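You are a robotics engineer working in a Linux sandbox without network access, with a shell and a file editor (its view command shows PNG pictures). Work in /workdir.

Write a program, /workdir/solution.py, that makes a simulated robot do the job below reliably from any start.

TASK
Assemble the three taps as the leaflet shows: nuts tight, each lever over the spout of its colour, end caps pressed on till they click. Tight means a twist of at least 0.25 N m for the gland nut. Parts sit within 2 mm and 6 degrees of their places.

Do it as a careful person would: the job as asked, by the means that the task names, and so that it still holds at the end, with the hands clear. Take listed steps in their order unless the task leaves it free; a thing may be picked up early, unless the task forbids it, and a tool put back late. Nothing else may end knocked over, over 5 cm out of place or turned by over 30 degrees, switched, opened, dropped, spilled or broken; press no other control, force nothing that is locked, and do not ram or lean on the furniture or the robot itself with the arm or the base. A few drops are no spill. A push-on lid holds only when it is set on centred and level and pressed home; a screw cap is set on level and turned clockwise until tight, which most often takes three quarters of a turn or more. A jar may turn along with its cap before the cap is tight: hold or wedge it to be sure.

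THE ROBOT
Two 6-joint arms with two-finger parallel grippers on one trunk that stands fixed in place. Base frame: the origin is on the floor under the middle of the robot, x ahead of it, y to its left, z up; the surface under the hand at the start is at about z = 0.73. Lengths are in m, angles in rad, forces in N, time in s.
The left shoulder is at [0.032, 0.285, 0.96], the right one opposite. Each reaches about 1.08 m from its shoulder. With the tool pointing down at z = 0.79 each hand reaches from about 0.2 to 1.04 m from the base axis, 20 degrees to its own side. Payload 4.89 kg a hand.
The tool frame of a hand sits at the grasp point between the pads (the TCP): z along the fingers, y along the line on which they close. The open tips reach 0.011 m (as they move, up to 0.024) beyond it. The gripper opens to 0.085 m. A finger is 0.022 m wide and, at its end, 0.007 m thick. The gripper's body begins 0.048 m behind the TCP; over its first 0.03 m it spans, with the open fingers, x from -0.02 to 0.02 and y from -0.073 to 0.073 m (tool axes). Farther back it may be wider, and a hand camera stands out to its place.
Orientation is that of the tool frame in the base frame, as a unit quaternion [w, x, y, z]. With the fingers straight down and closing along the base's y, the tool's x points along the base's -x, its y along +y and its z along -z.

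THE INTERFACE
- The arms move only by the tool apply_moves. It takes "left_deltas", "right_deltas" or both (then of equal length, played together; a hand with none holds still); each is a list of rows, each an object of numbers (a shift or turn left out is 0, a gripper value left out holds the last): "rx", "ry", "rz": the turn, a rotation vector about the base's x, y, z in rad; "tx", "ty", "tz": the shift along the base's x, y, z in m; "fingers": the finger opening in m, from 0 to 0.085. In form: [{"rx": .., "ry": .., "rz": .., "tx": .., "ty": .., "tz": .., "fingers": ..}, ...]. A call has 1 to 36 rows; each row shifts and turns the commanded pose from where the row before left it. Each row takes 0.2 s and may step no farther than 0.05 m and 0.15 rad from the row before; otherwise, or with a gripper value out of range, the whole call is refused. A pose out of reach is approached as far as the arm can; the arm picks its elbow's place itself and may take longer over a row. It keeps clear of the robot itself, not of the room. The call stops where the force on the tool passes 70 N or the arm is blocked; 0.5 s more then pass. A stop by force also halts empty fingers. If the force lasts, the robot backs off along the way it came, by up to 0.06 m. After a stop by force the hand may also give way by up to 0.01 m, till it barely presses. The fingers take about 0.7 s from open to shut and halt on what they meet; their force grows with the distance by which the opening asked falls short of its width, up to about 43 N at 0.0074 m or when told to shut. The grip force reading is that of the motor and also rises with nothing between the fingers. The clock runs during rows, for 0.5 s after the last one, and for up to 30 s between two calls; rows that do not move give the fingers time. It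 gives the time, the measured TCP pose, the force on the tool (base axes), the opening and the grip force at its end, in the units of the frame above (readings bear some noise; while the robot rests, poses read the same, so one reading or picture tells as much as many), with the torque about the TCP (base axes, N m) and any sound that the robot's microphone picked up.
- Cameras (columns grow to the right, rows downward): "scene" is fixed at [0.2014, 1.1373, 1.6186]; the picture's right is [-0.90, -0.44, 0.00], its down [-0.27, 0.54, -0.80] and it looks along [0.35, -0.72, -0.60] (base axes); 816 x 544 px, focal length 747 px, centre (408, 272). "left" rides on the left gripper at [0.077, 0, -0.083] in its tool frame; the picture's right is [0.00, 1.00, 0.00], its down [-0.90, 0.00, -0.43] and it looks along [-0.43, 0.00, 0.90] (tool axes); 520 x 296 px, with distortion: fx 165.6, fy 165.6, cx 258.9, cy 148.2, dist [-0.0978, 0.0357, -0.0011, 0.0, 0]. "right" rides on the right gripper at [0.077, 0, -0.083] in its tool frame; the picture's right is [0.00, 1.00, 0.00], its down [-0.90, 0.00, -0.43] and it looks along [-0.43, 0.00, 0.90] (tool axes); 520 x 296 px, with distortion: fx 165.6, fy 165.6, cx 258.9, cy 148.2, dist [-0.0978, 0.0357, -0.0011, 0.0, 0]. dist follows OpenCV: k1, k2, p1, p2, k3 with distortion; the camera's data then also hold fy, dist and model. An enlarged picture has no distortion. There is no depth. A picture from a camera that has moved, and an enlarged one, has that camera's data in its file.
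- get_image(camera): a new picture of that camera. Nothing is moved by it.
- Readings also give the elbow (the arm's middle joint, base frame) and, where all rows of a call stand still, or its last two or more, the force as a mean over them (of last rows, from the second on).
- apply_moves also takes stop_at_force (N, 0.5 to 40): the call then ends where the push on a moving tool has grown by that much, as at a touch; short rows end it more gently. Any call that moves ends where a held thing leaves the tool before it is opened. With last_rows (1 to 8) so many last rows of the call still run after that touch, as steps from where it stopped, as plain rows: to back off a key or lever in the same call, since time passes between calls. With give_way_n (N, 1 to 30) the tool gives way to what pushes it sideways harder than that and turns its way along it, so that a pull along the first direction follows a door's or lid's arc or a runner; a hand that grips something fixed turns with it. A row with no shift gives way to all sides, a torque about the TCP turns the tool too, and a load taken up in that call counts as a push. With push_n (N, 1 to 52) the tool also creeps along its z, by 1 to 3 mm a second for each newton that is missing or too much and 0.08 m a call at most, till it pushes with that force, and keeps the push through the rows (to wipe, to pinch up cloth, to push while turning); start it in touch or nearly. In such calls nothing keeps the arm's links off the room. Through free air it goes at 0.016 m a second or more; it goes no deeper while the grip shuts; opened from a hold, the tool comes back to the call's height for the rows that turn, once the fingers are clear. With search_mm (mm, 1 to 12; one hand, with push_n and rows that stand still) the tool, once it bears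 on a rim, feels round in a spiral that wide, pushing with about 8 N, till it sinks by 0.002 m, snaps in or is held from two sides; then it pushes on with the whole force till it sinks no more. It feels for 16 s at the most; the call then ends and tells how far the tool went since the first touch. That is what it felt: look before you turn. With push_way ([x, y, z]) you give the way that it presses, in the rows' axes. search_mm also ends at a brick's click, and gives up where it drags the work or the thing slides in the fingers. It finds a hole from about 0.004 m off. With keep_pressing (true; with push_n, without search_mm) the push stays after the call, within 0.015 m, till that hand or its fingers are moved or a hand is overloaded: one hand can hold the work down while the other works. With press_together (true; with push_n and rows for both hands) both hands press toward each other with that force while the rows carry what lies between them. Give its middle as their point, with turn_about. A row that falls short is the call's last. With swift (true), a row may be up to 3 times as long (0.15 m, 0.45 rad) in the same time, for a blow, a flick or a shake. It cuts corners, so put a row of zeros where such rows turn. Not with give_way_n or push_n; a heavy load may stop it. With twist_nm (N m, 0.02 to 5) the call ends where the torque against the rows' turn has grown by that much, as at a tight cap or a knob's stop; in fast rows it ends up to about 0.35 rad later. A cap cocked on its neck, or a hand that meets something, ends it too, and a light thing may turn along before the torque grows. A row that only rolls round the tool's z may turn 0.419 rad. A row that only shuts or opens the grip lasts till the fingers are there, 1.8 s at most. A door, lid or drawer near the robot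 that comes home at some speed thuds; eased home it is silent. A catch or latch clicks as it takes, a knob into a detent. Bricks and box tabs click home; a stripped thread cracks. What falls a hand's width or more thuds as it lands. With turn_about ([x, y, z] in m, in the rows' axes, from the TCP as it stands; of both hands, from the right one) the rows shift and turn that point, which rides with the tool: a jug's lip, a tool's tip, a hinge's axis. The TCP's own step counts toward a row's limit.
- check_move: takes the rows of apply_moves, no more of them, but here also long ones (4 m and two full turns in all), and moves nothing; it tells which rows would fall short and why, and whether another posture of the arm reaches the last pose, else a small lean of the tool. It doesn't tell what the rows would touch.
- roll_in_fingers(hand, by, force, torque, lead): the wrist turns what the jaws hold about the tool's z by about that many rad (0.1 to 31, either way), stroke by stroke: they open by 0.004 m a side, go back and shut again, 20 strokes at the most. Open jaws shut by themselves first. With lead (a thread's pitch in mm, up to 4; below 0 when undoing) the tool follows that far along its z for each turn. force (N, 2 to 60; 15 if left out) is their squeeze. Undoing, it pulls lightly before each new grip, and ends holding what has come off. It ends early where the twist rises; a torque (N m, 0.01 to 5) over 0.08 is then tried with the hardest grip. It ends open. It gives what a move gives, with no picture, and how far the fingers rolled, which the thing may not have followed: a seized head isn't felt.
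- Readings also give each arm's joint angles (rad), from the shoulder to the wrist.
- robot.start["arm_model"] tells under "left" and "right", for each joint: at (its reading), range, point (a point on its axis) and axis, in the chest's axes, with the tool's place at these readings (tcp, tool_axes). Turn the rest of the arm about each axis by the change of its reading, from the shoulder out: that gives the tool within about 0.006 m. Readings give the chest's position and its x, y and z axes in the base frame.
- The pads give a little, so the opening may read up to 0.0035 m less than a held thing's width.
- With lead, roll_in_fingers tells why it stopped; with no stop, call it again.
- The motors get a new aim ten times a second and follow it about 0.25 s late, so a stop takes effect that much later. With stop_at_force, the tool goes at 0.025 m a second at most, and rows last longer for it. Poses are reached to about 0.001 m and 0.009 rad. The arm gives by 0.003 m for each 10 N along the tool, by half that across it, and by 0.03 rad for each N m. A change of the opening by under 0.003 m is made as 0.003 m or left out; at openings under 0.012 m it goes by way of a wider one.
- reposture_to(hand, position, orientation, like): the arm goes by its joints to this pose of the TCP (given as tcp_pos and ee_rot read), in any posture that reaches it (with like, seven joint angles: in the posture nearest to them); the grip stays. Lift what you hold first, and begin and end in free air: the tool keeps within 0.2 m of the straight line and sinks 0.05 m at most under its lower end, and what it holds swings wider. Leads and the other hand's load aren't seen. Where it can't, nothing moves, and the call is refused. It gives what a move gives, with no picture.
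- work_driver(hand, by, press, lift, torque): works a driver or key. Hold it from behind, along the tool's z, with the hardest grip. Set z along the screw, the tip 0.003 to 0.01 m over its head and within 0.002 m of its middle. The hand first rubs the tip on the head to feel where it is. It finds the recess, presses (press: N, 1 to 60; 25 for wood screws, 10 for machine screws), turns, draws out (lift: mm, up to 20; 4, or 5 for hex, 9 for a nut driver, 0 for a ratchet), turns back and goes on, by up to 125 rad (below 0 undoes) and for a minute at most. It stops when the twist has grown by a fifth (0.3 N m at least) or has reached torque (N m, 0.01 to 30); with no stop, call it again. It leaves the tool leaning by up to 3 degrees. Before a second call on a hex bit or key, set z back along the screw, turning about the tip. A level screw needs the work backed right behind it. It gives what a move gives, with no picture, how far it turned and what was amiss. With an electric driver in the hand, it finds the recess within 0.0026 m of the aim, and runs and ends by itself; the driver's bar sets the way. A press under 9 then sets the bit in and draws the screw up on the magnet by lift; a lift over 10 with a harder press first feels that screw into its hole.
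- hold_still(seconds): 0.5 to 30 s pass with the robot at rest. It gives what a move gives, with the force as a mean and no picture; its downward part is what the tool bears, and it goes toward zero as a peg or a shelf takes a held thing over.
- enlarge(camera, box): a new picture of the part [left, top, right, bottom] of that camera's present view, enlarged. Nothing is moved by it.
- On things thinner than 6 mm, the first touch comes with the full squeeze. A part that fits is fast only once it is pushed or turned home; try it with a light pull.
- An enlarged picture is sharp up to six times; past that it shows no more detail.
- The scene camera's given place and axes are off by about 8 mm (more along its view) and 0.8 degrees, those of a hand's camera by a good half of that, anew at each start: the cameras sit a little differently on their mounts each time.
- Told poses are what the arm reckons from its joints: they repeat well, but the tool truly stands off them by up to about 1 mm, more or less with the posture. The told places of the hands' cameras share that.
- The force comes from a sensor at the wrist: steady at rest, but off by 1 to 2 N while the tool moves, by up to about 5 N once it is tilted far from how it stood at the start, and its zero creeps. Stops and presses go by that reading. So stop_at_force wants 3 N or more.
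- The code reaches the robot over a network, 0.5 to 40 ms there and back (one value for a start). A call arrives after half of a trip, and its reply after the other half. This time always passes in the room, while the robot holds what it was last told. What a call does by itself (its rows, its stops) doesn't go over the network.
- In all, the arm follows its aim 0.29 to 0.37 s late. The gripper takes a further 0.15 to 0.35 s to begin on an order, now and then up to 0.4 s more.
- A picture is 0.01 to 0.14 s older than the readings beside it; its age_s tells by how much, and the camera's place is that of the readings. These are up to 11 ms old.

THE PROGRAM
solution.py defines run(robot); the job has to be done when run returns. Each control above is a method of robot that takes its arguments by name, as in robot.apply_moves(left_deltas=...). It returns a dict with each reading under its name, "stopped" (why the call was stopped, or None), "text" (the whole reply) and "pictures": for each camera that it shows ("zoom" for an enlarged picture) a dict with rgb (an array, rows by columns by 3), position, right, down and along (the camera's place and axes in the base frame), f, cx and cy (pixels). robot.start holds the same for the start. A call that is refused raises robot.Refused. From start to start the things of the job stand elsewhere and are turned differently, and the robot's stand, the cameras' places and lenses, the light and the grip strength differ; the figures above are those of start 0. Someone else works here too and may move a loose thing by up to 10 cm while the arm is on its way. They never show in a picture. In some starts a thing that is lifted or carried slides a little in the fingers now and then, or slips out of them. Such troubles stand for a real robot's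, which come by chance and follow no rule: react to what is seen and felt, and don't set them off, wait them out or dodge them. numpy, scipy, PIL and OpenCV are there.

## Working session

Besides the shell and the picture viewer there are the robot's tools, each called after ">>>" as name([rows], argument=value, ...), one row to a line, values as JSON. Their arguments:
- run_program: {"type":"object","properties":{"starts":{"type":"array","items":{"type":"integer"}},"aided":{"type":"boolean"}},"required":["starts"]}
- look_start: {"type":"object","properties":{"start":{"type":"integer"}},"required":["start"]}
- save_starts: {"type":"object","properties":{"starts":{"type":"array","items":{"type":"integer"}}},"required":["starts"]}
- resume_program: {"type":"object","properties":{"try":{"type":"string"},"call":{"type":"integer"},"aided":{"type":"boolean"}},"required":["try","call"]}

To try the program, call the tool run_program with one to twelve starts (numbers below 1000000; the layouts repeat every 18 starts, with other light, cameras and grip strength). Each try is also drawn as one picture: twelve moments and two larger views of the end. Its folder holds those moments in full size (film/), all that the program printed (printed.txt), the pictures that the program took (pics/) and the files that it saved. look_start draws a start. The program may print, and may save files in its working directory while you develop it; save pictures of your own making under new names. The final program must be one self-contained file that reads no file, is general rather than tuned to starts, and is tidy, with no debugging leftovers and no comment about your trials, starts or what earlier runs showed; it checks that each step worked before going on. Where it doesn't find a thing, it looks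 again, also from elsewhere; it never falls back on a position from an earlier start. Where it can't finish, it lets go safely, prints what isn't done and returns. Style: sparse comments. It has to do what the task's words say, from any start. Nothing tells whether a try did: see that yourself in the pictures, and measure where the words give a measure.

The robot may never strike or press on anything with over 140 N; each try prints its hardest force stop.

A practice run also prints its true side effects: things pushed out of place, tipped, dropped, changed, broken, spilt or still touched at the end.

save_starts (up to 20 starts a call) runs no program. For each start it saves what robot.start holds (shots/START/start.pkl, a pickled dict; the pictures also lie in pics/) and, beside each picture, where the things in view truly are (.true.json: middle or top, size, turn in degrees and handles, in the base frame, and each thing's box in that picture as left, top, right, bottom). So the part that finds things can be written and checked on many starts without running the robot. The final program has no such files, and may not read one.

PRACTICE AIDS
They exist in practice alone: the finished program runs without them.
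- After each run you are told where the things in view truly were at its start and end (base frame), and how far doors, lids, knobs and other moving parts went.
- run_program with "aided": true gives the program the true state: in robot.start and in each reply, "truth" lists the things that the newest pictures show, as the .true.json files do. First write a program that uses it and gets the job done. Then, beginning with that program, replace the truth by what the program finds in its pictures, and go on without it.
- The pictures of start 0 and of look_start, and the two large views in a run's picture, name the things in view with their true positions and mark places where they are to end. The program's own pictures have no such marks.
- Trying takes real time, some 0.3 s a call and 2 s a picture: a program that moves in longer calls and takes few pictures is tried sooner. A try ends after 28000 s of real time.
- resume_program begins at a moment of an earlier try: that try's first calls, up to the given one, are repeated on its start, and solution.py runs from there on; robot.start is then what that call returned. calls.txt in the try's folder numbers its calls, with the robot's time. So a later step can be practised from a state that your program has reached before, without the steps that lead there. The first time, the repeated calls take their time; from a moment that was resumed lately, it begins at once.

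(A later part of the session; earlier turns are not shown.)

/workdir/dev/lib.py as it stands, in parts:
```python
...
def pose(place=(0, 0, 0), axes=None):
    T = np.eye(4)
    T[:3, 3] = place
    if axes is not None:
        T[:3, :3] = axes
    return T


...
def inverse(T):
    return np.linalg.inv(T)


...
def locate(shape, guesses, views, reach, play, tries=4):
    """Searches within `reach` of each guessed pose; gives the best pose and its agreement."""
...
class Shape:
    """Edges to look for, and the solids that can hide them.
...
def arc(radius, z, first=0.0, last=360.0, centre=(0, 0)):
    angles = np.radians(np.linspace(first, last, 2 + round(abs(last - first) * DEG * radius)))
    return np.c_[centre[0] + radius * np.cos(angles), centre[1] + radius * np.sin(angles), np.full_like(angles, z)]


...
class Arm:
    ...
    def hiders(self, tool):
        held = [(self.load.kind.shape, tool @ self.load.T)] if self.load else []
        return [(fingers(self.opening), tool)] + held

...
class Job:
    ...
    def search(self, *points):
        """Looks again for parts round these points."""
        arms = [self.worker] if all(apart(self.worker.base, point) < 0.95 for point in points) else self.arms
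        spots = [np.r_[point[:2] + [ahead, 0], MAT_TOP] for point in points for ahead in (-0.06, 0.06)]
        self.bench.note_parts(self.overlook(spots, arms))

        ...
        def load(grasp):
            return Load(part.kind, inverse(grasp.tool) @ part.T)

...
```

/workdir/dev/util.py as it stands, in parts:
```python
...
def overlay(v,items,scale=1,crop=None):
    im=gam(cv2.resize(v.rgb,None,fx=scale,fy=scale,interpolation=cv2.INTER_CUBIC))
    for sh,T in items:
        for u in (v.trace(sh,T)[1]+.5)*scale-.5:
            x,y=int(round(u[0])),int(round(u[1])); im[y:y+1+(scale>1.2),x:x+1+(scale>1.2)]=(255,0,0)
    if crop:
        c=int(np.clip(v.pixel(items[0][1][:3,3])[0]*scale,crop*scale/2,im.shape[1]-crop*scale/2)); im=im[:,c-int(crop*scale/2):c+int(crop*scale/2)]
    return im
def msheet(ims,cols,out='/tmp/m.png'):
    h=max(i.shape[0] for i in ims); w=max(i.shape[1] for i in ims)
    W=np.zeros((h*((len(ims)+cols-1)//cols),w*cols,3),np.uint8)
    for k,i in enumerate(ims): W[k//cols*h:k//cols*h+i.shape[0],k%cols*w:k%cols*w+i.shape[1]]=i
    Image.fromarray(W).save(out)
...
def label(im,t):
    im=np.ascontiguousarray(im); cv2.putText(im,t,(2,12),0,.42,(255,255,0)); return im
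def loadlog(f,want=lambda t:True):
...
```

```bash
cd /workdir && cat > dev/show.py <<'E'
import sys,re; sys.path.insert(0,'/workdir/dev')
from util import *
run,pat=sys.argv[1:3]; a=int(sys.argv[3]) if len(sys.argv)>3 else 0; n=int(sys.argv[4]) if len(sys.argv)>4 else 12
L=loadlog(glob.glob(f'/workdir/runs/{run}*/log.pkl')[0],lambda t:re.search(pat,t))
ims=[]
for k,(t,s,T,vs) in enumerate(L):
    for v in vs: ims.append((k,t,s,T,v))
print(len(L),len(ims))
ims=[label(overlay(v,[(s,T)],1,330),f'{k} {t}') for k,t,s,T,v in (ims[a:a+n] if a+n else ims[a:])]
msheet(ims,4)
E
python3 dev/show.py 011 'held seal|seated seal' 0 12; grep -n "MOUNT" runs/011_start0/trace.txt | tail -12;  sed -n '/MOUNT gland nut 0/,$p' runs/011_start0/trace.txt | grep -v "joints allow" | cut -c1-200 | head -40
```

```text
24 24
310:   571 MOUNT sealing ring 2 real 645 cpu 191
339:   616 MOUNT sealing ring 2 real 734 cpu 245
352:   670 MOUNT sealing ring 2 real 775 cpu 247
381:   716 MOUNT sealing ring 2 real 883 cpu 322
394:   771 MOUNT gland nut 0 real 919 cpu 323
408:   893 MOUNT gland nut 1 real 1051 cpu 325
422:  1015 MOUNT collar 0 real 1206 cpu 327
434:  1045 MOUNT collar 1 real 1236 cpu 329
463:  1112 MOUNT lever 0 real 1297 cpu 336
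475:  1139 MOUNT lever 1 real 1325 cpu 338
487:  1167 MOUNT end cap 0 real 1355 cpu 339
501:  1197 MOUNT end cap 1 real 1392 cpu 342
   771 MOUNT gland nut 0 real 919 cpu 323
   776   measured gland nut [593.7 384.1 747.8] tilt0 yaw-0 s1.01 w0.39 sh1.33 [0.89, 0.76] moved 0.6 
   776   pick left facing -0 pitch 0 open 56 cost 0.01
   781     {'stop_at_force': 5} tcp [594.  383.9 762.7] F [-0.1  0.7  0.6] o 56.4 g 0 
   782     {'fingers': 0.0} tcp [593.9 383.9 762.9] F [0.  0.5 0.3] o 42.8 g 42 
   784   held [ 0.1  1.2 25. ] d [-0.1  1.2  0. ] tilt 1.0 score 0.76
   786   tap True off [0.6 0.5 0. ] rot [ 0.   0.  -0.1] score 0.58
   786   held [ 0.4  0.8 24.8] d [ 0.3 -0.3 -0.2] tilt 1.2 score 0.74
   796     {'stop_at_force': 5.0} foot [-0.8 -0.4 -2.8] F [-0.7  0.   0.9] o 42.8 g 42 ['stopped in row 20 (left hand): touch']
   798     {'push_n': 8} foot [-0.7 -0.4 -2.8] F [-4.9 -0.4  6.6] o 42.8 g 43 
   866     {'by': 25, 'force': 25, 'torque': 0.4, 'lead': 2} tcp [721.5 230.1 843.9] F [-0.3  0.   0.2] o 64.0 g 0 ['fingers rolled: 18.326', 'strokes: 7']
   891     {'by': 25, 'force': 25, 'torque': 0.4, 'lead': 2} tcp [721.3 230.  844.1] F [-0.3  0.5 -0.3] o 64.0 g 0 ['fingers rolled: 0.262', 'strokes: 2', 'stopped: the twist at the wrist rose to the 
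   892     {'fingers': 0.064} tcp [721.3 230.  844.1] F [-0.5  0.4 -0.3] o 64.0 g 0 
   893   seated True off [ 0.2 -0.8 -0.7] rot [-0.3  0.2  0. ] score 0.80
   893 MOUNT gland nut 1 real 1051 cpu 325
   898   measured gland nut [660.8 476.3 747.6] tilt0 yaw-0 s1.04 w0.39 sh1.81 [0.89, 0.8] moved 0.7 
   898   pick left facing -0 pitch 0 open 56 cost 0.01
   902     {'stop_at_force': 5} tcp [661.2 476.8 761.5] F [0.4 0.3 0. ] o 56.0 g 0 
   904     {'fingers': 0.0} tcp [661.2 476.7 761.6] F [0.3 0.2 0.2] o 42.8 g 42 
   905   held [ 0.4  0.8 23.4] d [ 0.2  0.8 -0.5] tilt 0.1 score 0.74
   910   tap True off [-1.1  0.8  0. ] rot [-0.  -0.  -0.1] score 0.62
   910   held [ 0.9  1.  23.9] d [0.4 0.2 0.5] tilt 0.8 score 0.72
   916     {'stop_at_force': 5.0} foot [-0.1  0.4 -2.6] F [-2.2  1.5 -1.1] o 42.8 g 42 ['stopped in row 19 (left hand): touch']
   918     {'push_n': 8} foot [-0.   0.1 -3.6] F [-1.8  0.7  8.2] o 42.8 g 42 
   986     {'by': 25, 'force': 25, 'torque': 0.4, 'lead': 2} tcp [753.4 140.7 841.7] F [-0.1  0.5 -0.5] o 64.0 g 0 ['fingers rolled: 18.326', 'strokes: 7']
  1013     {'by': 25, 'force': 25, 'torque': 0.4, 'lead': 2} tcp [753.1 140.5 841.7] F [-0.1  0.2 -0.4] o 64.0 g 0 ['fingers rolled: 1.85', 'strokes: 3', 'stopped: the twist at the wrist rose to the t
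  1014     {'fingers': 0.064} tcp [753.1 140.5 841.7] F [-0.3  0.4 -0.3] o 64.0 g 0 
  1015   seated True off [-0.7 -0.6 -0.7] rot [-0.2  0.4  0. ] score 0.79
  1015 MOUNT collar 0 real 1206 cpu 327
  1020   measured collar [749.8 -71.7 743.9] tilt0 yaw-0 s1.13 w-0.15 sh1.13 [0.84, 0.74] moved 0.8 
  1020   pick left facing -75 pitch 0 open 51 cost 0.07
  1024     {'stop_at_force': 5} tcp [749.2 -72.1 762.6] F [0.1 0.6 0.2] o 50.8 g 0 
  1026     {'fingers': 0.0} tcp [749.3 -72.  762.9] F [ 0.3  0.7 -0.1] o 38.0 g 43 
  1027   held [-0.3 -0.2 25. ] d [-0.4 -0.2  0.5] tilt 0.6 score 0.69
  1031   tap True off [-0.2 -0.5  0. ] rot [-0.  -0.  -0.3] score 0.67
  1031   held [-0.8  0.8 25.1] d [-0.6  1.   0.2] tilt 0.8 score 0.74
  1040     {'stop_at_force': 5.0} foot [ 0.5 -0.  12.7] F [0.1 0.4 0.8] o 38.0 g 42 ['stopped in row 15 (left hand): touch']
  1042     {'push_n': 8} foot [ 0.6  0.  12.7] F [-1.2  0.8  7.1] o 38.0 g 43 
  1044     {'fingers': 0.051} foot [ 0.6 -0.  12.7] F [-0.1  0.8  0.3] o 51.6 g 0 
  1045   seated True off [0.1 0.2 0.4] rot [ 0.1 -0.1  0. ] score 0.84
```

View /tmp/m.png

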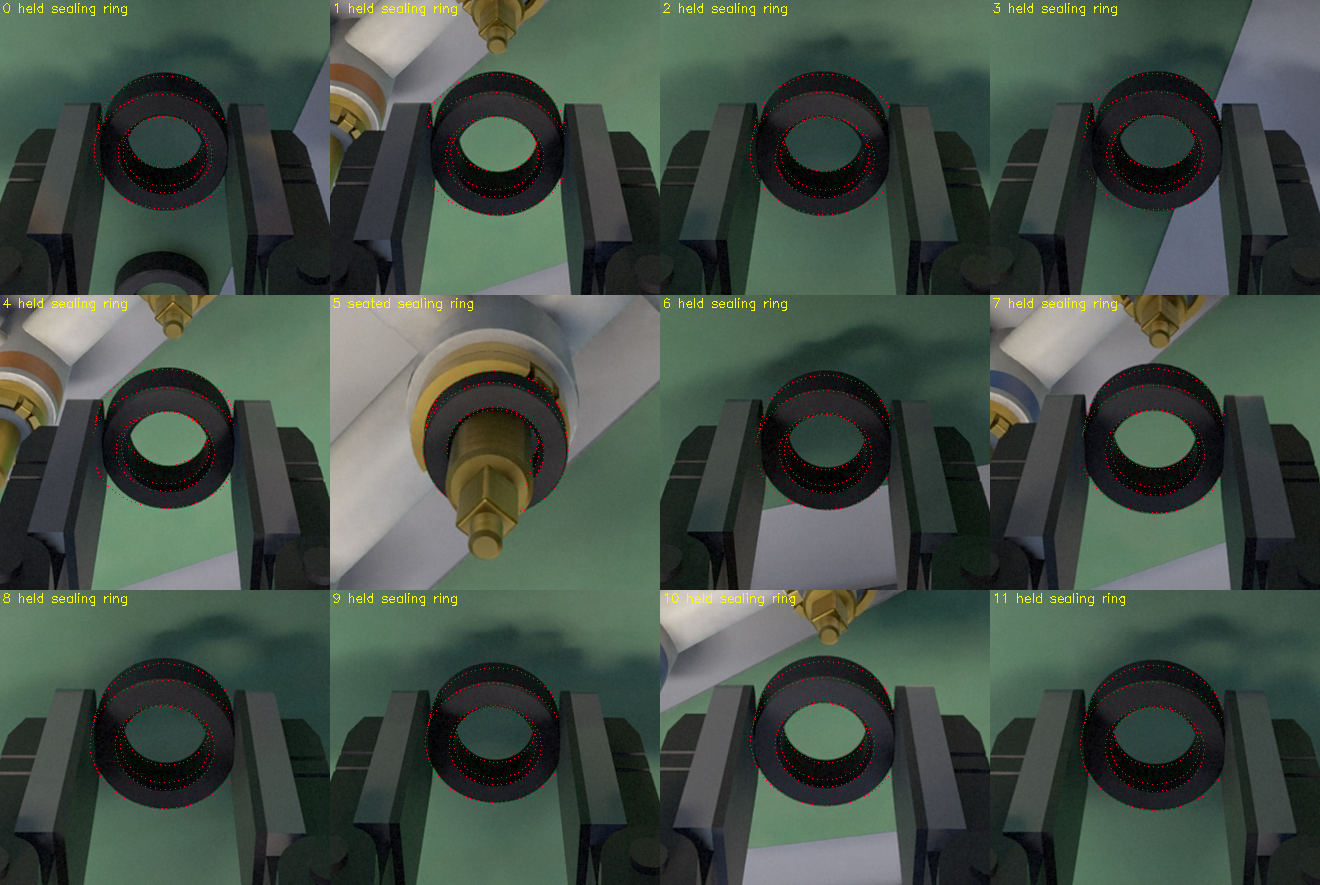

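```bash
cd /workdir && sed -n '/^   108 parts/,/MOUNT/p' runs/011_start0/trace.txt | head -28 | tail -21 | cut -c8-100; cat > /tmp/v.py <<'E'
import sys; sys.path.insert(0,'/workdir/dev')
from util import *
L=loadlog('runs/011_start0/log.pkl',lambda t:t.startswith('held seal'))[:10]
st=pickle.load(open('shots/0/start.pkl','rb'))
class R: start=st
arm=Arm(R,dict(st),'left')
def oval(sx,sy,dy):
    def e(r,z): return arc(r,z)*[(r+sx)/r,(r-(sy if r>12 else dy))/r,1]
    return Shape(tubes=[(8.9,13,0,7.6)],lines=[e(14.5,0.4),e(14.5,7.3),e(9.6,7.8),e(8.7,6.7),e(8.7,0.8)])
res=[]
for sx in (-0.3,0,0.3,0.6):
  for sy,dy in ((1.0,1.0),(1.4,1.4),(1.4,.9),(1.8,1.8),(1.8,1.1)):
    sh=oval(sx,sy,dy); out=[]
    for t,s,T,vs in L:
        tool=vs[0].told@inverse(arm.camera); vs[0].hiders=[(vs[0].hiders[0][0],tool)]
        T,sc=locate(sh,[tool@pose([0,0,.026],np.diag([-1.,1,-1]))],vs,0.006,[.01,.01,.002,.02,.02,.001]); out.append([*((inverse(tool)@T)[:3,3]*1000),sc])
    out=np.array(out); print(sx,sy,dy,out.mean(0),out.std(0))
print([ ((inverse(vs[0].told@inverse(arm.camera))@loadlog('runs/011_start0/log.pkl',lambda t:t.startswith('held seal'))[k][3][0].hiders[0][1])[:3,3]*1000).round(1) for k,(t,s,T,vs) in enumerate(L[:5])])
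E
python3 /tmp/v.py
```

```text
     gland nut [594.5 384.6 743.3] tilt9 yaw0 s1.13 w0.40 sh2.06
     gland nut [660.2 477.2 746.7] tilt0 yaw0 s1.10 w0.36 sh1.60
     gland nut [658.8 552.7 746.7] tilt0 yaw0 s1.08 w0.36 sh2.21
     gland nut [716.2 190.  747.8] tilt1 yaw0 s0.76 w0.34 sh0.85
     gland nut [754.  256.2 748.1] tilt0 yaw0 s0.60 w0.37 sh0.95
     collar [750.1 -71.6 742.6] tilt0 yaw-0 s1.10 w0.03 sh0.89
     collar [ 893.  -139.6  743. ] tilt0 yaw0 s1.08 w-0.13 sh2.10
     collar [ 888.3 -328.5  739.9] tilt16 yaw-0 s0.98 w-0.05 sh0.34
     lever [ 715.5 -175.7  742.3] tilt1 yaw-80 s1.15 w0.05 sh2.33
     lever [908.3 -30.8 743.4] tilt0 yaw3 s1.07 w-0.37 sh1.44
     lever [ 704.8 -248.   743.5] tilt1 yaw27 s1.07 w0.34 sh2.17
     lever [766.7  93.6 743.9] tilt0 yaw15 s0.72 w0.05 sh1.43
     lever [691.6 257.2 744. ] tilt0 yaw118 s0.72 w0.04 sh2.04
     lever [746.6 189.8 744.1] tilt0 yaw5 s0.68 w0.05 sh1.46
     lever [684.4 208.6 743.8] tilt0 yaw105 s0.67 w0.04 sh0.50
     end cap [646.3 -77.4 742.5] tilt0 yaw-0 s0.89 w0.05 sh1.85
     end cap [ 645.5 -237.7  742.5] tilt0 yaw0 s0.82 w0.05 sh1.45
     end cap [ 650.1 -186.1  742.6] tilt0 yaw0 s0.76 w-0.01 sh1.30
     end cap [698.7 134.7 742.5] tilt0 yaw-0 s0.74 w0.07 sh1.67
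     end cap [729.1 276.9 743.3] tilt0 yaw-0 s0.60 w0.05 sh1.70
MOUNT cartridge 0 real 130 cpu 52
-0.3 1.0 1.0 [ 0.24  1.19 25.8   0.64] [0.34 0.02 0.32 0.03]
-0.3 1.4 1.4 [ 0.53  1.23 25.43  0.65] [0.38 0.07 0.25 0.02]
-0.3 1.4 0.9 [ 0.14  1.2  25.98  0.67] [0.31 0.02 0.4  0.03]
-0.3 1.8 1.8 [ 1.06  1.2  24.79  0.62] [0.32 0.02 0.46 0.02]
-0.3 1.8 1.1 [ 1.08  1.21 24.77  0.69] [0.33 0.02 0.49 0.03]
0 1.0 1.0 [-0.56  1.17 26.9   0.65] [0.33 0.02 0.27 0.02]
0 1.4 1.4 [-0.29  1.2  26.56  0.66] [0.35 0.05 0.32 0.02]
0 1.4 0.9 [-0.49  1.19 26.86  0.68] [0.33 0.02 0.47 0.03]
0 1.8 1.8 [ 0.45  1.19 25.62  0.63] [0.32 0.02 0.45 0.02]
0 1.8 1.1 [ 0.48  1.2  25.6   0.7 ] [0.33 0.01 0.48 0.03]
0.3 1.0 1.0 [-1.42  1.17 28.12  0.66] [0.35 0.03 0.26 0.03]
0.3 1.4 1.4 [-1.04  1.17 27.62  0.65] [0.35 0.03 0.44 0.02]
0.3 1.4 0.9 [-1.08  1.17 27.72  0.68] [0.34 0.02 0.5  0.03]
0.3 1.8 1.8 [-0.19  1.17 26.52  0.62] [0.33 0.01 0.43 0.02]
0.3 1.8 1.1 [-0.14  1.18 26.49  0.69] [0.33 0.01 0.45 0.03]
0.6 1.0 1.0 [-2.35  1.16 29.39  0.67] [0.36 0.03 0.32 0.03]
0.6 1.4 1.4 [-1.7   1.14 28.53  0.65] [0.34 0.03 0.47 0.02]
0.6 1.4 0.9 [-1.71  1.15 28.58  0.68] [0.35 0.02 0.52 0.03]
0.6 1.8 1.8 [-0.86  1.14 27.4   0.62] [0.31 0.01 0.39 0.02]
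0.6 1.8 1.1 [-0.82  1.16 27.4   0.68] [0.32 0.02 0.41 0.03]
[array([-0.3,  0.1, -0.1]), array([-0.5,  0.9,  0.2]), array([-0.3,  0.1, -0.5]), array([ 0.1,  0.4, -0.4]), array([-0.6,  0.2, -0.3])]
```

```bash
cd /workdir && wc -l src/*.py && cat src/10_geometry.py src/20_vision.py src/30_shapes.py
```

```text
  105 src/10_geometry.py
  179 src/20_vision.py
  111 src/30_shapes.py
  279 src/35_parts.py
  216 src/40_arm.py
  259 src/50_bench.py
  422 src/60_job.py
 1571 total
import contextlib
import functools
import itertools
import math
import re
from collections import namedtuple

import cv2
import numpy as np
from scipy.optimize import least_squares
from scipy.spatial import KDTree
from scipy.spatial.transform import Rotation

MM = 0.001
DEG = math.pi / 180
UP = np.array([0.0, 0.0, 1.0])


class Trouble(Exception):
    """A step did not work."""


class Missing(Trouble):
    """A thing has to be looked for, round the points that follow the message or else everywhere."""


# ---------------------------------------------------------------- poses (4 x 4)

def pose(place=(0, 0, 0), axes=None):
    T = np.eye(4)
    T[:3, 3] = place
    if axes is not None:
        T[:3, :3] = axes
    return T


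def turn(vector):
    return cv2.Rodrigues(np.array(vector, float))[0]


def turn_vector(axes):
    return Rotation.from_matrix(axes[:3, :3]).as_rotvec()


def spin(angle):
    return turn([0, 0, angle])


def carry(T, points):
    return np.asarray(points, float) @ T[:3, :3].T + T[:3, 3]


def shifted(T, by):
    return pose(T[:3, 3] + by, T[:3, :3])


def turned(T, axes, about):
    return pose(about + axes @ (T[:3, 3] - about), axes @ T[:3, :3])


def along(angle):
    return np.array([math.cos(angle), math.sin(angle), 0.0])


def heading(vector):
    return math.atan2(vector[1], vector[0])


def wrapped(angle, period=2 * math.pi):
    return (angle + period / 2) % period - period / 2


def between(a, b):
    return math.atan2(np.linalg.norm(np.cross(a, b)), a @ b)


def aligning(a, b):
    """The shortest turn that takes direction a to direction b."""
    axis = np.cross(a, b)
    return turn(axis * between(a, b) / max(np.linalg.norm(axis), 1e-12))


def apart(a, b):
    return math.hypot(a[0] - b[0], a[1] - b[1])


def downward(facing, lean=0.0):
    """Tool axes: the camera looks out along `facing`, and the fingers lean that way by `lean`."""
    return spin(facing) @ turn([0, -lean, 0]) @ np.diag([-1.0, 1.0, -1.0])


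def frame(y, z):
    """Axes with this y, and with z as near to the given one as that allows."""
    x = np.cross(y, z)
    x, y = x / np.linalg.norm(x), y / np.linalg.norm(y)
    return np.array([x, y, np.cross(x, y)]).T


def facing_of(tool):
    return heading(-tool[:3, 0])


def inverse(T):
    return np.linalg.inv(T)


# ---------------------------------------------------------------- pictures and edge fitting

class View:
    """An enlarged picture and its camera, corrected by the measured error of the mount."""

    def __init__(self, picture, mount):
        self.rgb = picture["rgb"].astype(np.float32)
        self.smooth = cv2.GaussianBlur(self.rgb, (0, 0), 0.8)
        self.size = np.array(self.rgb.shape[1::-1])
        self.f = picture["f"]
        self.centre = np.array([picture["cx"], picture["cy"]]) - 0.5
        self.told = camera_pose(picture)
        self.hiders = []
        self.fields = {}
        self.mount = mount
        self.remount(mount)

    def remount(self, mount):
        T = self.told @ pose(mount[:3], turn(mount[3:]))
        self.eye, self.axes = T[:3, 3], T[:3, :3]

    def pixel(self, points):
        q = (points - self.eye) @ self.axes
        return q[..., :2] / np.maximum(q[..., 2:], 1e-3) * self.f + self.centre

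    def ray(self, uv):
        xy = (uv - self.centre) / self.f
        return np.concatenate([xy, np.ones_like(xy[..., :1])], -1) @ self.axes.T

    def on_level(self, uv, z):
        ray = self.ray(uv)
        return self.eye + ray * (z - self.eye[2]) / np.minimum(ray[..., 2:], -1e-3)

    def scale(self, point):
        """Pixels to the metre at that point."""
        return self.f / max((point - self.eye) @ self.axes[:, 2], 1e-3)

    def shows(self, uv, margin=3):
        return ((uv > margin) & (uv < self.size - 1 - margin)).all(-1)

    def sample(self, uv):
        uv = uv.astype(np.float32)
        return cv2.remap(self.smooth, uv[..., 0], uv[..., 1], cv2.INTER_LINEAR, borderMode=cv2.BORDER_REPLICATE)

    def field(self, shrink):
        if shrink not in self.fields:
            size = self.size // shrink
            whole = self.rgb[:size[1] * shrink, :size[0] * shrink]
            self.fields[shrink] = edge_field(cv2.resize(whole, tuple(size), interpolation=cv2.INTER_AREA))
        return self.fields[shrink]

    def trace(self, shape, T):
        """The shape's edges in sight: their points, pixels and unit normals in the picture."""
        points, ways = shape.edges(T, self.eye)
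        uv = self.pixel(points)
        step = self.pixel(points + 1e-4 * ways) - uv
        length = np.linalg.norm(step, axis=1)
        keep = self.shows(uv) & (length > 0.3e-4 * self.scale(T[:3, 3]))
        keep[keep] = unhidden(points[keep], self.eye, self.hiders)
        return points[keep], uv[keep], step[keep][:, ::-1] * [1, -1] / length[keep, None]


def unhidden(points, eye, hiders):
    seen = np.ones(len(points), bool)
    for shape, T in hiders:
        seen &= ~shape.hides(carry(inverse(T), points), carry(inverse(T), eye))
    return seen


def camera_pose(picture):
    axes = np.array([picture["right"], picture["down"], picture["along"]]).T
    return pose(picture["position"], Rotation.from_matrix(axes).as_matrix())


def edge_field(image, valid=None):
    """Complex picture: the size is near 1 on a clear edge, the angle twice that of its normal."""
    image = cv2.GaussianBlur(image, (0, 0), 0.8)
    slope = (cv2.Sobel(image, -1, 1, 0) + 1j * cv2.Sobel(image, -1, 0, 1)) / 8
    square, energy = (slope * slope).sum(2), (np.abs(slope) ** 2).sum(2)
    parts = cv2.GaussianBlur(np.dstack([square.real, square.imag, energy]).astype(np.float32), (0, 0), 0.8)
    grain = np.percentile(parts[..., 2] if valid is None else parts[..., 2][valid], 35)
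    floor = 2.5 * grain + 0.3 + 0.15 * cv2.GaussianBlur(parts[..., 2], (0, 0), 3)
    return ((parts[..., 0] + 1j * parts[..., 1]) / (parts[..., 2] + floor)).astype(np.complex64)


def doubled(normals):
    return ((normals[:, 0] - 1j * normals[:, 1]) ** 2).astype(np.complex64)


def agreement(shape, T, views):
    """How much of the shape's edges the pictures show, from about 0 to 1."""
    total, count = 0.0, 0
    for view in views:
        _, uv, normals = view.trace(shape, T)
        u, v = np.rint(uv).astype(int).T
        total += (view.field(1)[v, u] * doubled(normals)).real.sum()
        count += max(len(uv), shape.least)
    return total / count


def slide(shape, T, view, reach):
    """The best shift of the shape across the picture: its score and the pixel of the shape's origin."""
    scale = view.scale(T[:3, 3])
    shrink = max(1, round(scale * 0.55 * MM))
    field = view.field(shrink)
    _, uv, normals = view.trace(shape, T)
    origin = view.pixel(T[:3, 3])
    if len(uv) < shape.least / 2:
        return 0.0, origin
    stride = 1 + len(uv) // 160
    u, v = np.rint((uv[::stride] + 0.5) / shrink - 0.5).astype(int).T
    span = math.ceil(reach * scale / shrink)
    windows = np.lib.stride_tricks.sliding_window_view(np.pad(field, span + 1), (2 * span + 1,) * 2)
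    scores = np.tensordot(doubled(normals[::stride]), windows[v + 1, u + 1], 1).real
    row, column = np.unravel_index(scores.argmax(), scores.shape)
    return scores.max() / max(len(u), shape.least / stride), origin + shrink * np.array([column - span, row - span])


def nearest_edges(view, uv, normals, span):
    """For each point, the distance along its normal to the likeliest edge, and that edge's weight."""
    steps = np.arange(-span - 2, span + 3)
    line = uv[:, None] + steps[:, None] * normals[:, None]
    sideways = normals[:, None, ::-1] * [1, -1]
    colours = sum(view.sample(line + k * sideways) for k in (-3, -1.5, 0, 1.5, 3)) / 5
    slope = np.linalg.norm(colours[:, 2:] - colours[:, :-2], axis=2) / 2
    before, at, after = slope[:, :-2], slope[:, 1:-1], slope[:, 2:]
    merit = np.sqrt(at) * ((at >= before) & (at > after)) * np.exp(-0.7 * (steps[2:-2] / span) ** 2)
    pick = np.arange(len(uv)), merit.argmax(1)
    fraction = 0.5 * (before[pick] - after[pick]) / np.minimum(before[pick] - 2 * at[pick] + after[pick], -1e-6)
    weight = (merit[pick] > 0) * at[pick] ** 2 / (at[pick] ** 2 + 9)
    return steps[2:-2][pick[1]] + np.clip(fraction, -0.5, 0.5), weight


def refine(shape, T, views, play, prior):
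    """Draws the shape onto the edges. `play` is the spread round `prior`, in shifts and turns of its own axes."""
    for span in (1.0, 0.8, 0.6, 0.5, 0.4, 0.3, 0.3, 0.3):
        rows, gaps, weights = [], [], []
        for view in views:
            points, uv, normals = view.trace(shape, T)
            if not len(uv):
                continue
            scale = view.scale(T[:3, 3])
            gap, weight = nearest_edges(view, uv, normals, max(2, round(span * MM * scale)))
            q = (points - view.eye) @ view.axes
            pull = np.c_[normals, -(normals * q[:, :2]).sum(1) / q[:, 2]] * view.f / q[:, 2:] @ view.axes.T
            rows.append(np.c_[pull @ T[:3, :3], np.cross(points - T[:3, 3], pull) @ T[:3, :3]])
            gaps.append(gap)
            weights.append(weight)
        if not rows:
            break
        rows, gaps, weights = np.vstack(rows), np.concatenate(gaps), np.concatenate(weights)
        offset = inverse(T) @ prior
        back = np.r_[offset[:3, 3], turn_vector(offset)]
        stiffness = np.diag(1 / np.square(play))
        step = np.zeros(6)
        for softness in (12, 6, 3):
            w = 0.1 * weights / (1 + ((gaps - rows @ step) / (softness * span * 0.7)) ** 2)
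            step = np.linalg.solve(rows.T @ (rows * w[:, None]) + stiffness, rows.T @ (w * gaps) + stiffness @ back)
        T = T @ pose(step[:3], turn(step[3:]))
    return T


def locate(shape, guesses, views, reach, play, tries=4):
    """Searches within `reach` of each guessed pose; gives the best pose and its agreement."""
    starts = []
    for guess in guesses:
        normal = guess[:3, :3] @ np.diag(np.square(0.5 * MM / np.array(play[:3]))) @ guess[:3, :3].T
        score, target = 0.0, normal @ guess[:3, 3]
        for view in views:
            share, uv = slide(shape, guess, view, reach)
            ray = view.ray(uv) / np.linalg.norm(view.ray(uv))
            across = np.eye(3) - np.outer(ray, ray)
            score, normal, target = score + share, normal + across, target + across @ view.eye
        starts.append((score, pose(np.linalg.solve(normal, target), guess[:3, :3]), guess))
    starts.sort(key=lambda start: -start[0])
    fits = [refine(shape, T, views, play, guess) for _, T, guess in starts[:tries]]
    scores = [agreement(shape, T, views) for T in fits]
    return fits[int(np.argmax(scores))], max(scores)

# ---------------------------------------------------------------- the things' shapes (given in mm)

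class Shape:
    """Edges to look for, and the solids that can hide them.

    tubes: (inner radius, outer radius, z0, z1); blocks: (x0, x1, y0, y1, z0, z1);
    lines: polylines; walls: (radius, z0, z1), whose outline depends on the view.
    """

    def __init__(self, tubes=(), blocks=(), lines=(), walls=()):
        self.tubes = np.array(tubes, float).reshape(-1, 4) * MM
        self.blocks = np.array(blocks, float).reshape(-1, 3, 2) * MM
        self.walls = np.array(walls, float).reshape(-1, 3) * MM
        self.points, self.ways = np.zeros((2, 0, 3))
        for line in lines:
            for a, b in itertools.pairwise(np.array(line, float)):
                length = np.linalg.norm(b - a)
                count = max(1, round(length))
                shares = (np.arange(count)[:, None] + 0.5) / count
                self.points = np.r_[self.points, (a + shares * (b - a)) * MM]
                self.ways = np.r_[self.ways, [(b - a) / length] * count]
        self.least = max(20, len(self.points) // 4)

    def under(self, other, z):
        """This shape with another one standing on it, its foot at height z."""
        both = Shape()
        both.tubes = np.r_[self.tubes, other.tubes + [0, 0, z, z]]
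        both.blocks = np.r_[self.blocks, other.blocks + z * UP[:, None]]
        both.walls = np.r_[self.walls, other.walls + [0, z, z]]
        both.points, both.ways = np.r_[self.points, other.points + z * UP], np.r_[self.ways, other.ways]
        both.least = other.least
        return both

    def hides(self, points, eye):
        """Whether the solids lie between each point and the eye, all in the shape's axes."""
        rays = eye - points
        rays /= np.linalg.norm(rays, axis=1)[:, None]
        hidden = np.zeros(len(points), bool)
        skin = 0.25 * MM
        with np.errstate(divide="ignore", invalid="ignore"):
            for block in self.blocks:
                ends = np.sort((block + [skin, -skin] - points[..., None]) / rays[..., None], 2)
                hidden |= np.maximum(ends[..., 0].max(1), 0) < ends[..., 1].min(1)
            flat = (rays[:, :2] ** 2).sum(1)
            nearest = -(points[:, :2] * rays[:, :2]).sum(1) / flat
            for inner, outer, z0, z1 in self.tubes:
                ends = np.sort((np.array([z0 + skin, z1 - skin]) - points[:, 2:]) / rays[:, 2:], 1)
                ends[:, 0] = np.maximum(ends[:, 0], 0)
                ranges = np.c_[ends, np.clip(nearest, ends[:, 0], ends[:, 1])]
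                radii = np.linalg.norm(points[:, None, :2] + ranges[..., None] * rays[:, None, :2], axis=2)
                hidden |= (ends[:, 0] < ends[:, 1]) & (radii.min(1) < outer - skin) & (radii.max(1) > inner + skin)
        return hidden

    def edges(self, T, eye):
        eye = carry(inverse(T), eye)
        points, ways = [self.points], [self.ways]
        for radius, z0, z1 in self.walls:
            if math.hypot(*eye[:2]) > 1.5 * radius:
                heights = np.arange(z0 + MM / 2, z1, MM)[:, None]
                for side in (-1, 1):
                    angle = heading(eye) + side * math.acos(radius / math.hypot(*eye[:2]))
                    points.append(radius * along(angle) + heights * UP)
                    ways.append(np.tile(UP, (len(heights), 1)))
        points, ways = np.vstack(points), np.vstack(ways)
        seen = ~self.hides(points, eye)
        return carry(T, points[seen]), ways[seen] @ T[:3, :3].T


def arc(radius, z, first=0.0, last=360.0, centre=(0, 0)):
    angles = np.radians(np.linspace(first, last, 2 + round(abs(last - first) * DEG * radius)))
    return np.c_[centre[0] + radius * np.cos(angles), centre[1] + radius * np.sin(angles), np.full_like(angles, z)]


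def rectangle(x0, x1, y0, y1, z):
    return [(x0, y0, z), (x1, y0, z), (x1, y1, z), (x0, y1, z), (x0, y0, z)]


def lever_outline(z):
    half = np.r_[[(0, 13.4, z)], arc(6.1, z, 90, 0, (7.3, 7.3)), arc(2.8, z, 0, -90, (10.6, -10.7)),
                 [(7.5, -13.5, z)], arc(5.5, z, 0, -90, (2, -46.6)), [(0, -52.1, z)]]
    return [half, half * [-1, 1, 1]]


SIGNS = (-1, 1)
SPINDLE = ([arc(7.9, 50), arc(7.1, 51.3), rectangle(-3.8, 3.8, -3.8, 3.8, 64.9), arc(2, 72.7)]
           + [[(3.8 * a, 3.8 * b, 51.3), (3.8 * a, 3.8 * b, 64.9)] for a in SIGNS for b in SIGNS])
LUGS = ([[(12 * a, -2.3, z), (15.6 * a, -2.3, z), (15.6 * a, 2.3, z), (12 * a, 2.3, z)]
         for a in SIGNS for z in (21.5, 25.7)]
        + [[(15.6 * a, 2.3 * b, 21.5), (15.6 * a, 2.3 * b, 25.7)] for a in SIGNS for b in SIGNS])

# Each part has its origin in the middle of its foot; the lever's is under its socket, with the handle along -y.
CARTRIDGE = Shape(tubes=[(0, 11.8, 0, 26.2), (0, 7.9, 26, 50.5), (0, 2.8, 64.5, 72.4)],
                  blocks=[(-3.8, 3.8, -3.8, 3.8, 50, 64.9), (-15.6, 15.6, -2.3, 2.3, 21.5, 25.7)],
                  lines=[arc(11.8, 0), arc(11.8, 26.2), arc(7.9, 26.3)] + SPINDLE + LUGS,
                  walls=[(11.8, 0, 26), (7.9, 26.5, 50), (2.8, 65, 71)])
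RING = Shape(tubes=[(8.9, 14.5, 0, 7.6)], walls=[(14.5, 0.5, 7)],
             lines=[arc(14.5, 0.4), arc(14.5, 7.3), arc(9.6, 7.8), arc(8.7, 6.7), arc(8.7, 0.8)])
NUT = Shape(tubes=[(8.9, 21.2, 16.5, 20), (17, 21.4, 0, 17)], walls=[(21.7, 0.5, 17)],
            lines=[arc(21.1, 19.8), arc(8.9, 19.8), arc(21.6, 0.4), arc(17, 0)])
COLLAR = Shape(tubes=[(8.6, 19, 0, 8), (8.6, 14.9, 7, 11)], walls=[(19, 0.5, 7.5)],
               lines=[arc(8.6, 11), arc(14.9, 11), arc(19, 7.9), arc(19, 0), arc(8.8, 0)])
LEVER = Shape(blocks=[(-13.4, 13.4, -10.7, 7.3, 0, 13.3), (-11.4, 11.4, -13, 11.4, 0, 13.3),
                      (-7.5, 7.5, -46.6, 13.4, 0, 13.3), (-5.5, 5.5, -51, 0, 0, 13.3)],
              lines=lever_outline(0.3) + lever_outline(13.3))
CAP = Shape(tubes=[(0, 9.6, 0, 9.2), (0, 8, 9, 10.8)], walls=[(9.7, 0.5, 9)],
            lines=[arc(8, 10.8), arc(9.6, 9.2), arc(9.7, 0.3)])
# A housing's origin is in the middle of its rim, with the slots along x and the spout along -y.
HOUSING = Shape(tubes=[(13.75, 16.5, -13, 0), (12.6, 19, -60, -13)],
                lines=[arc(r, 0, a + 16, a + 164) for r in (16.5, 13.75) for a in (0, 180)])
```

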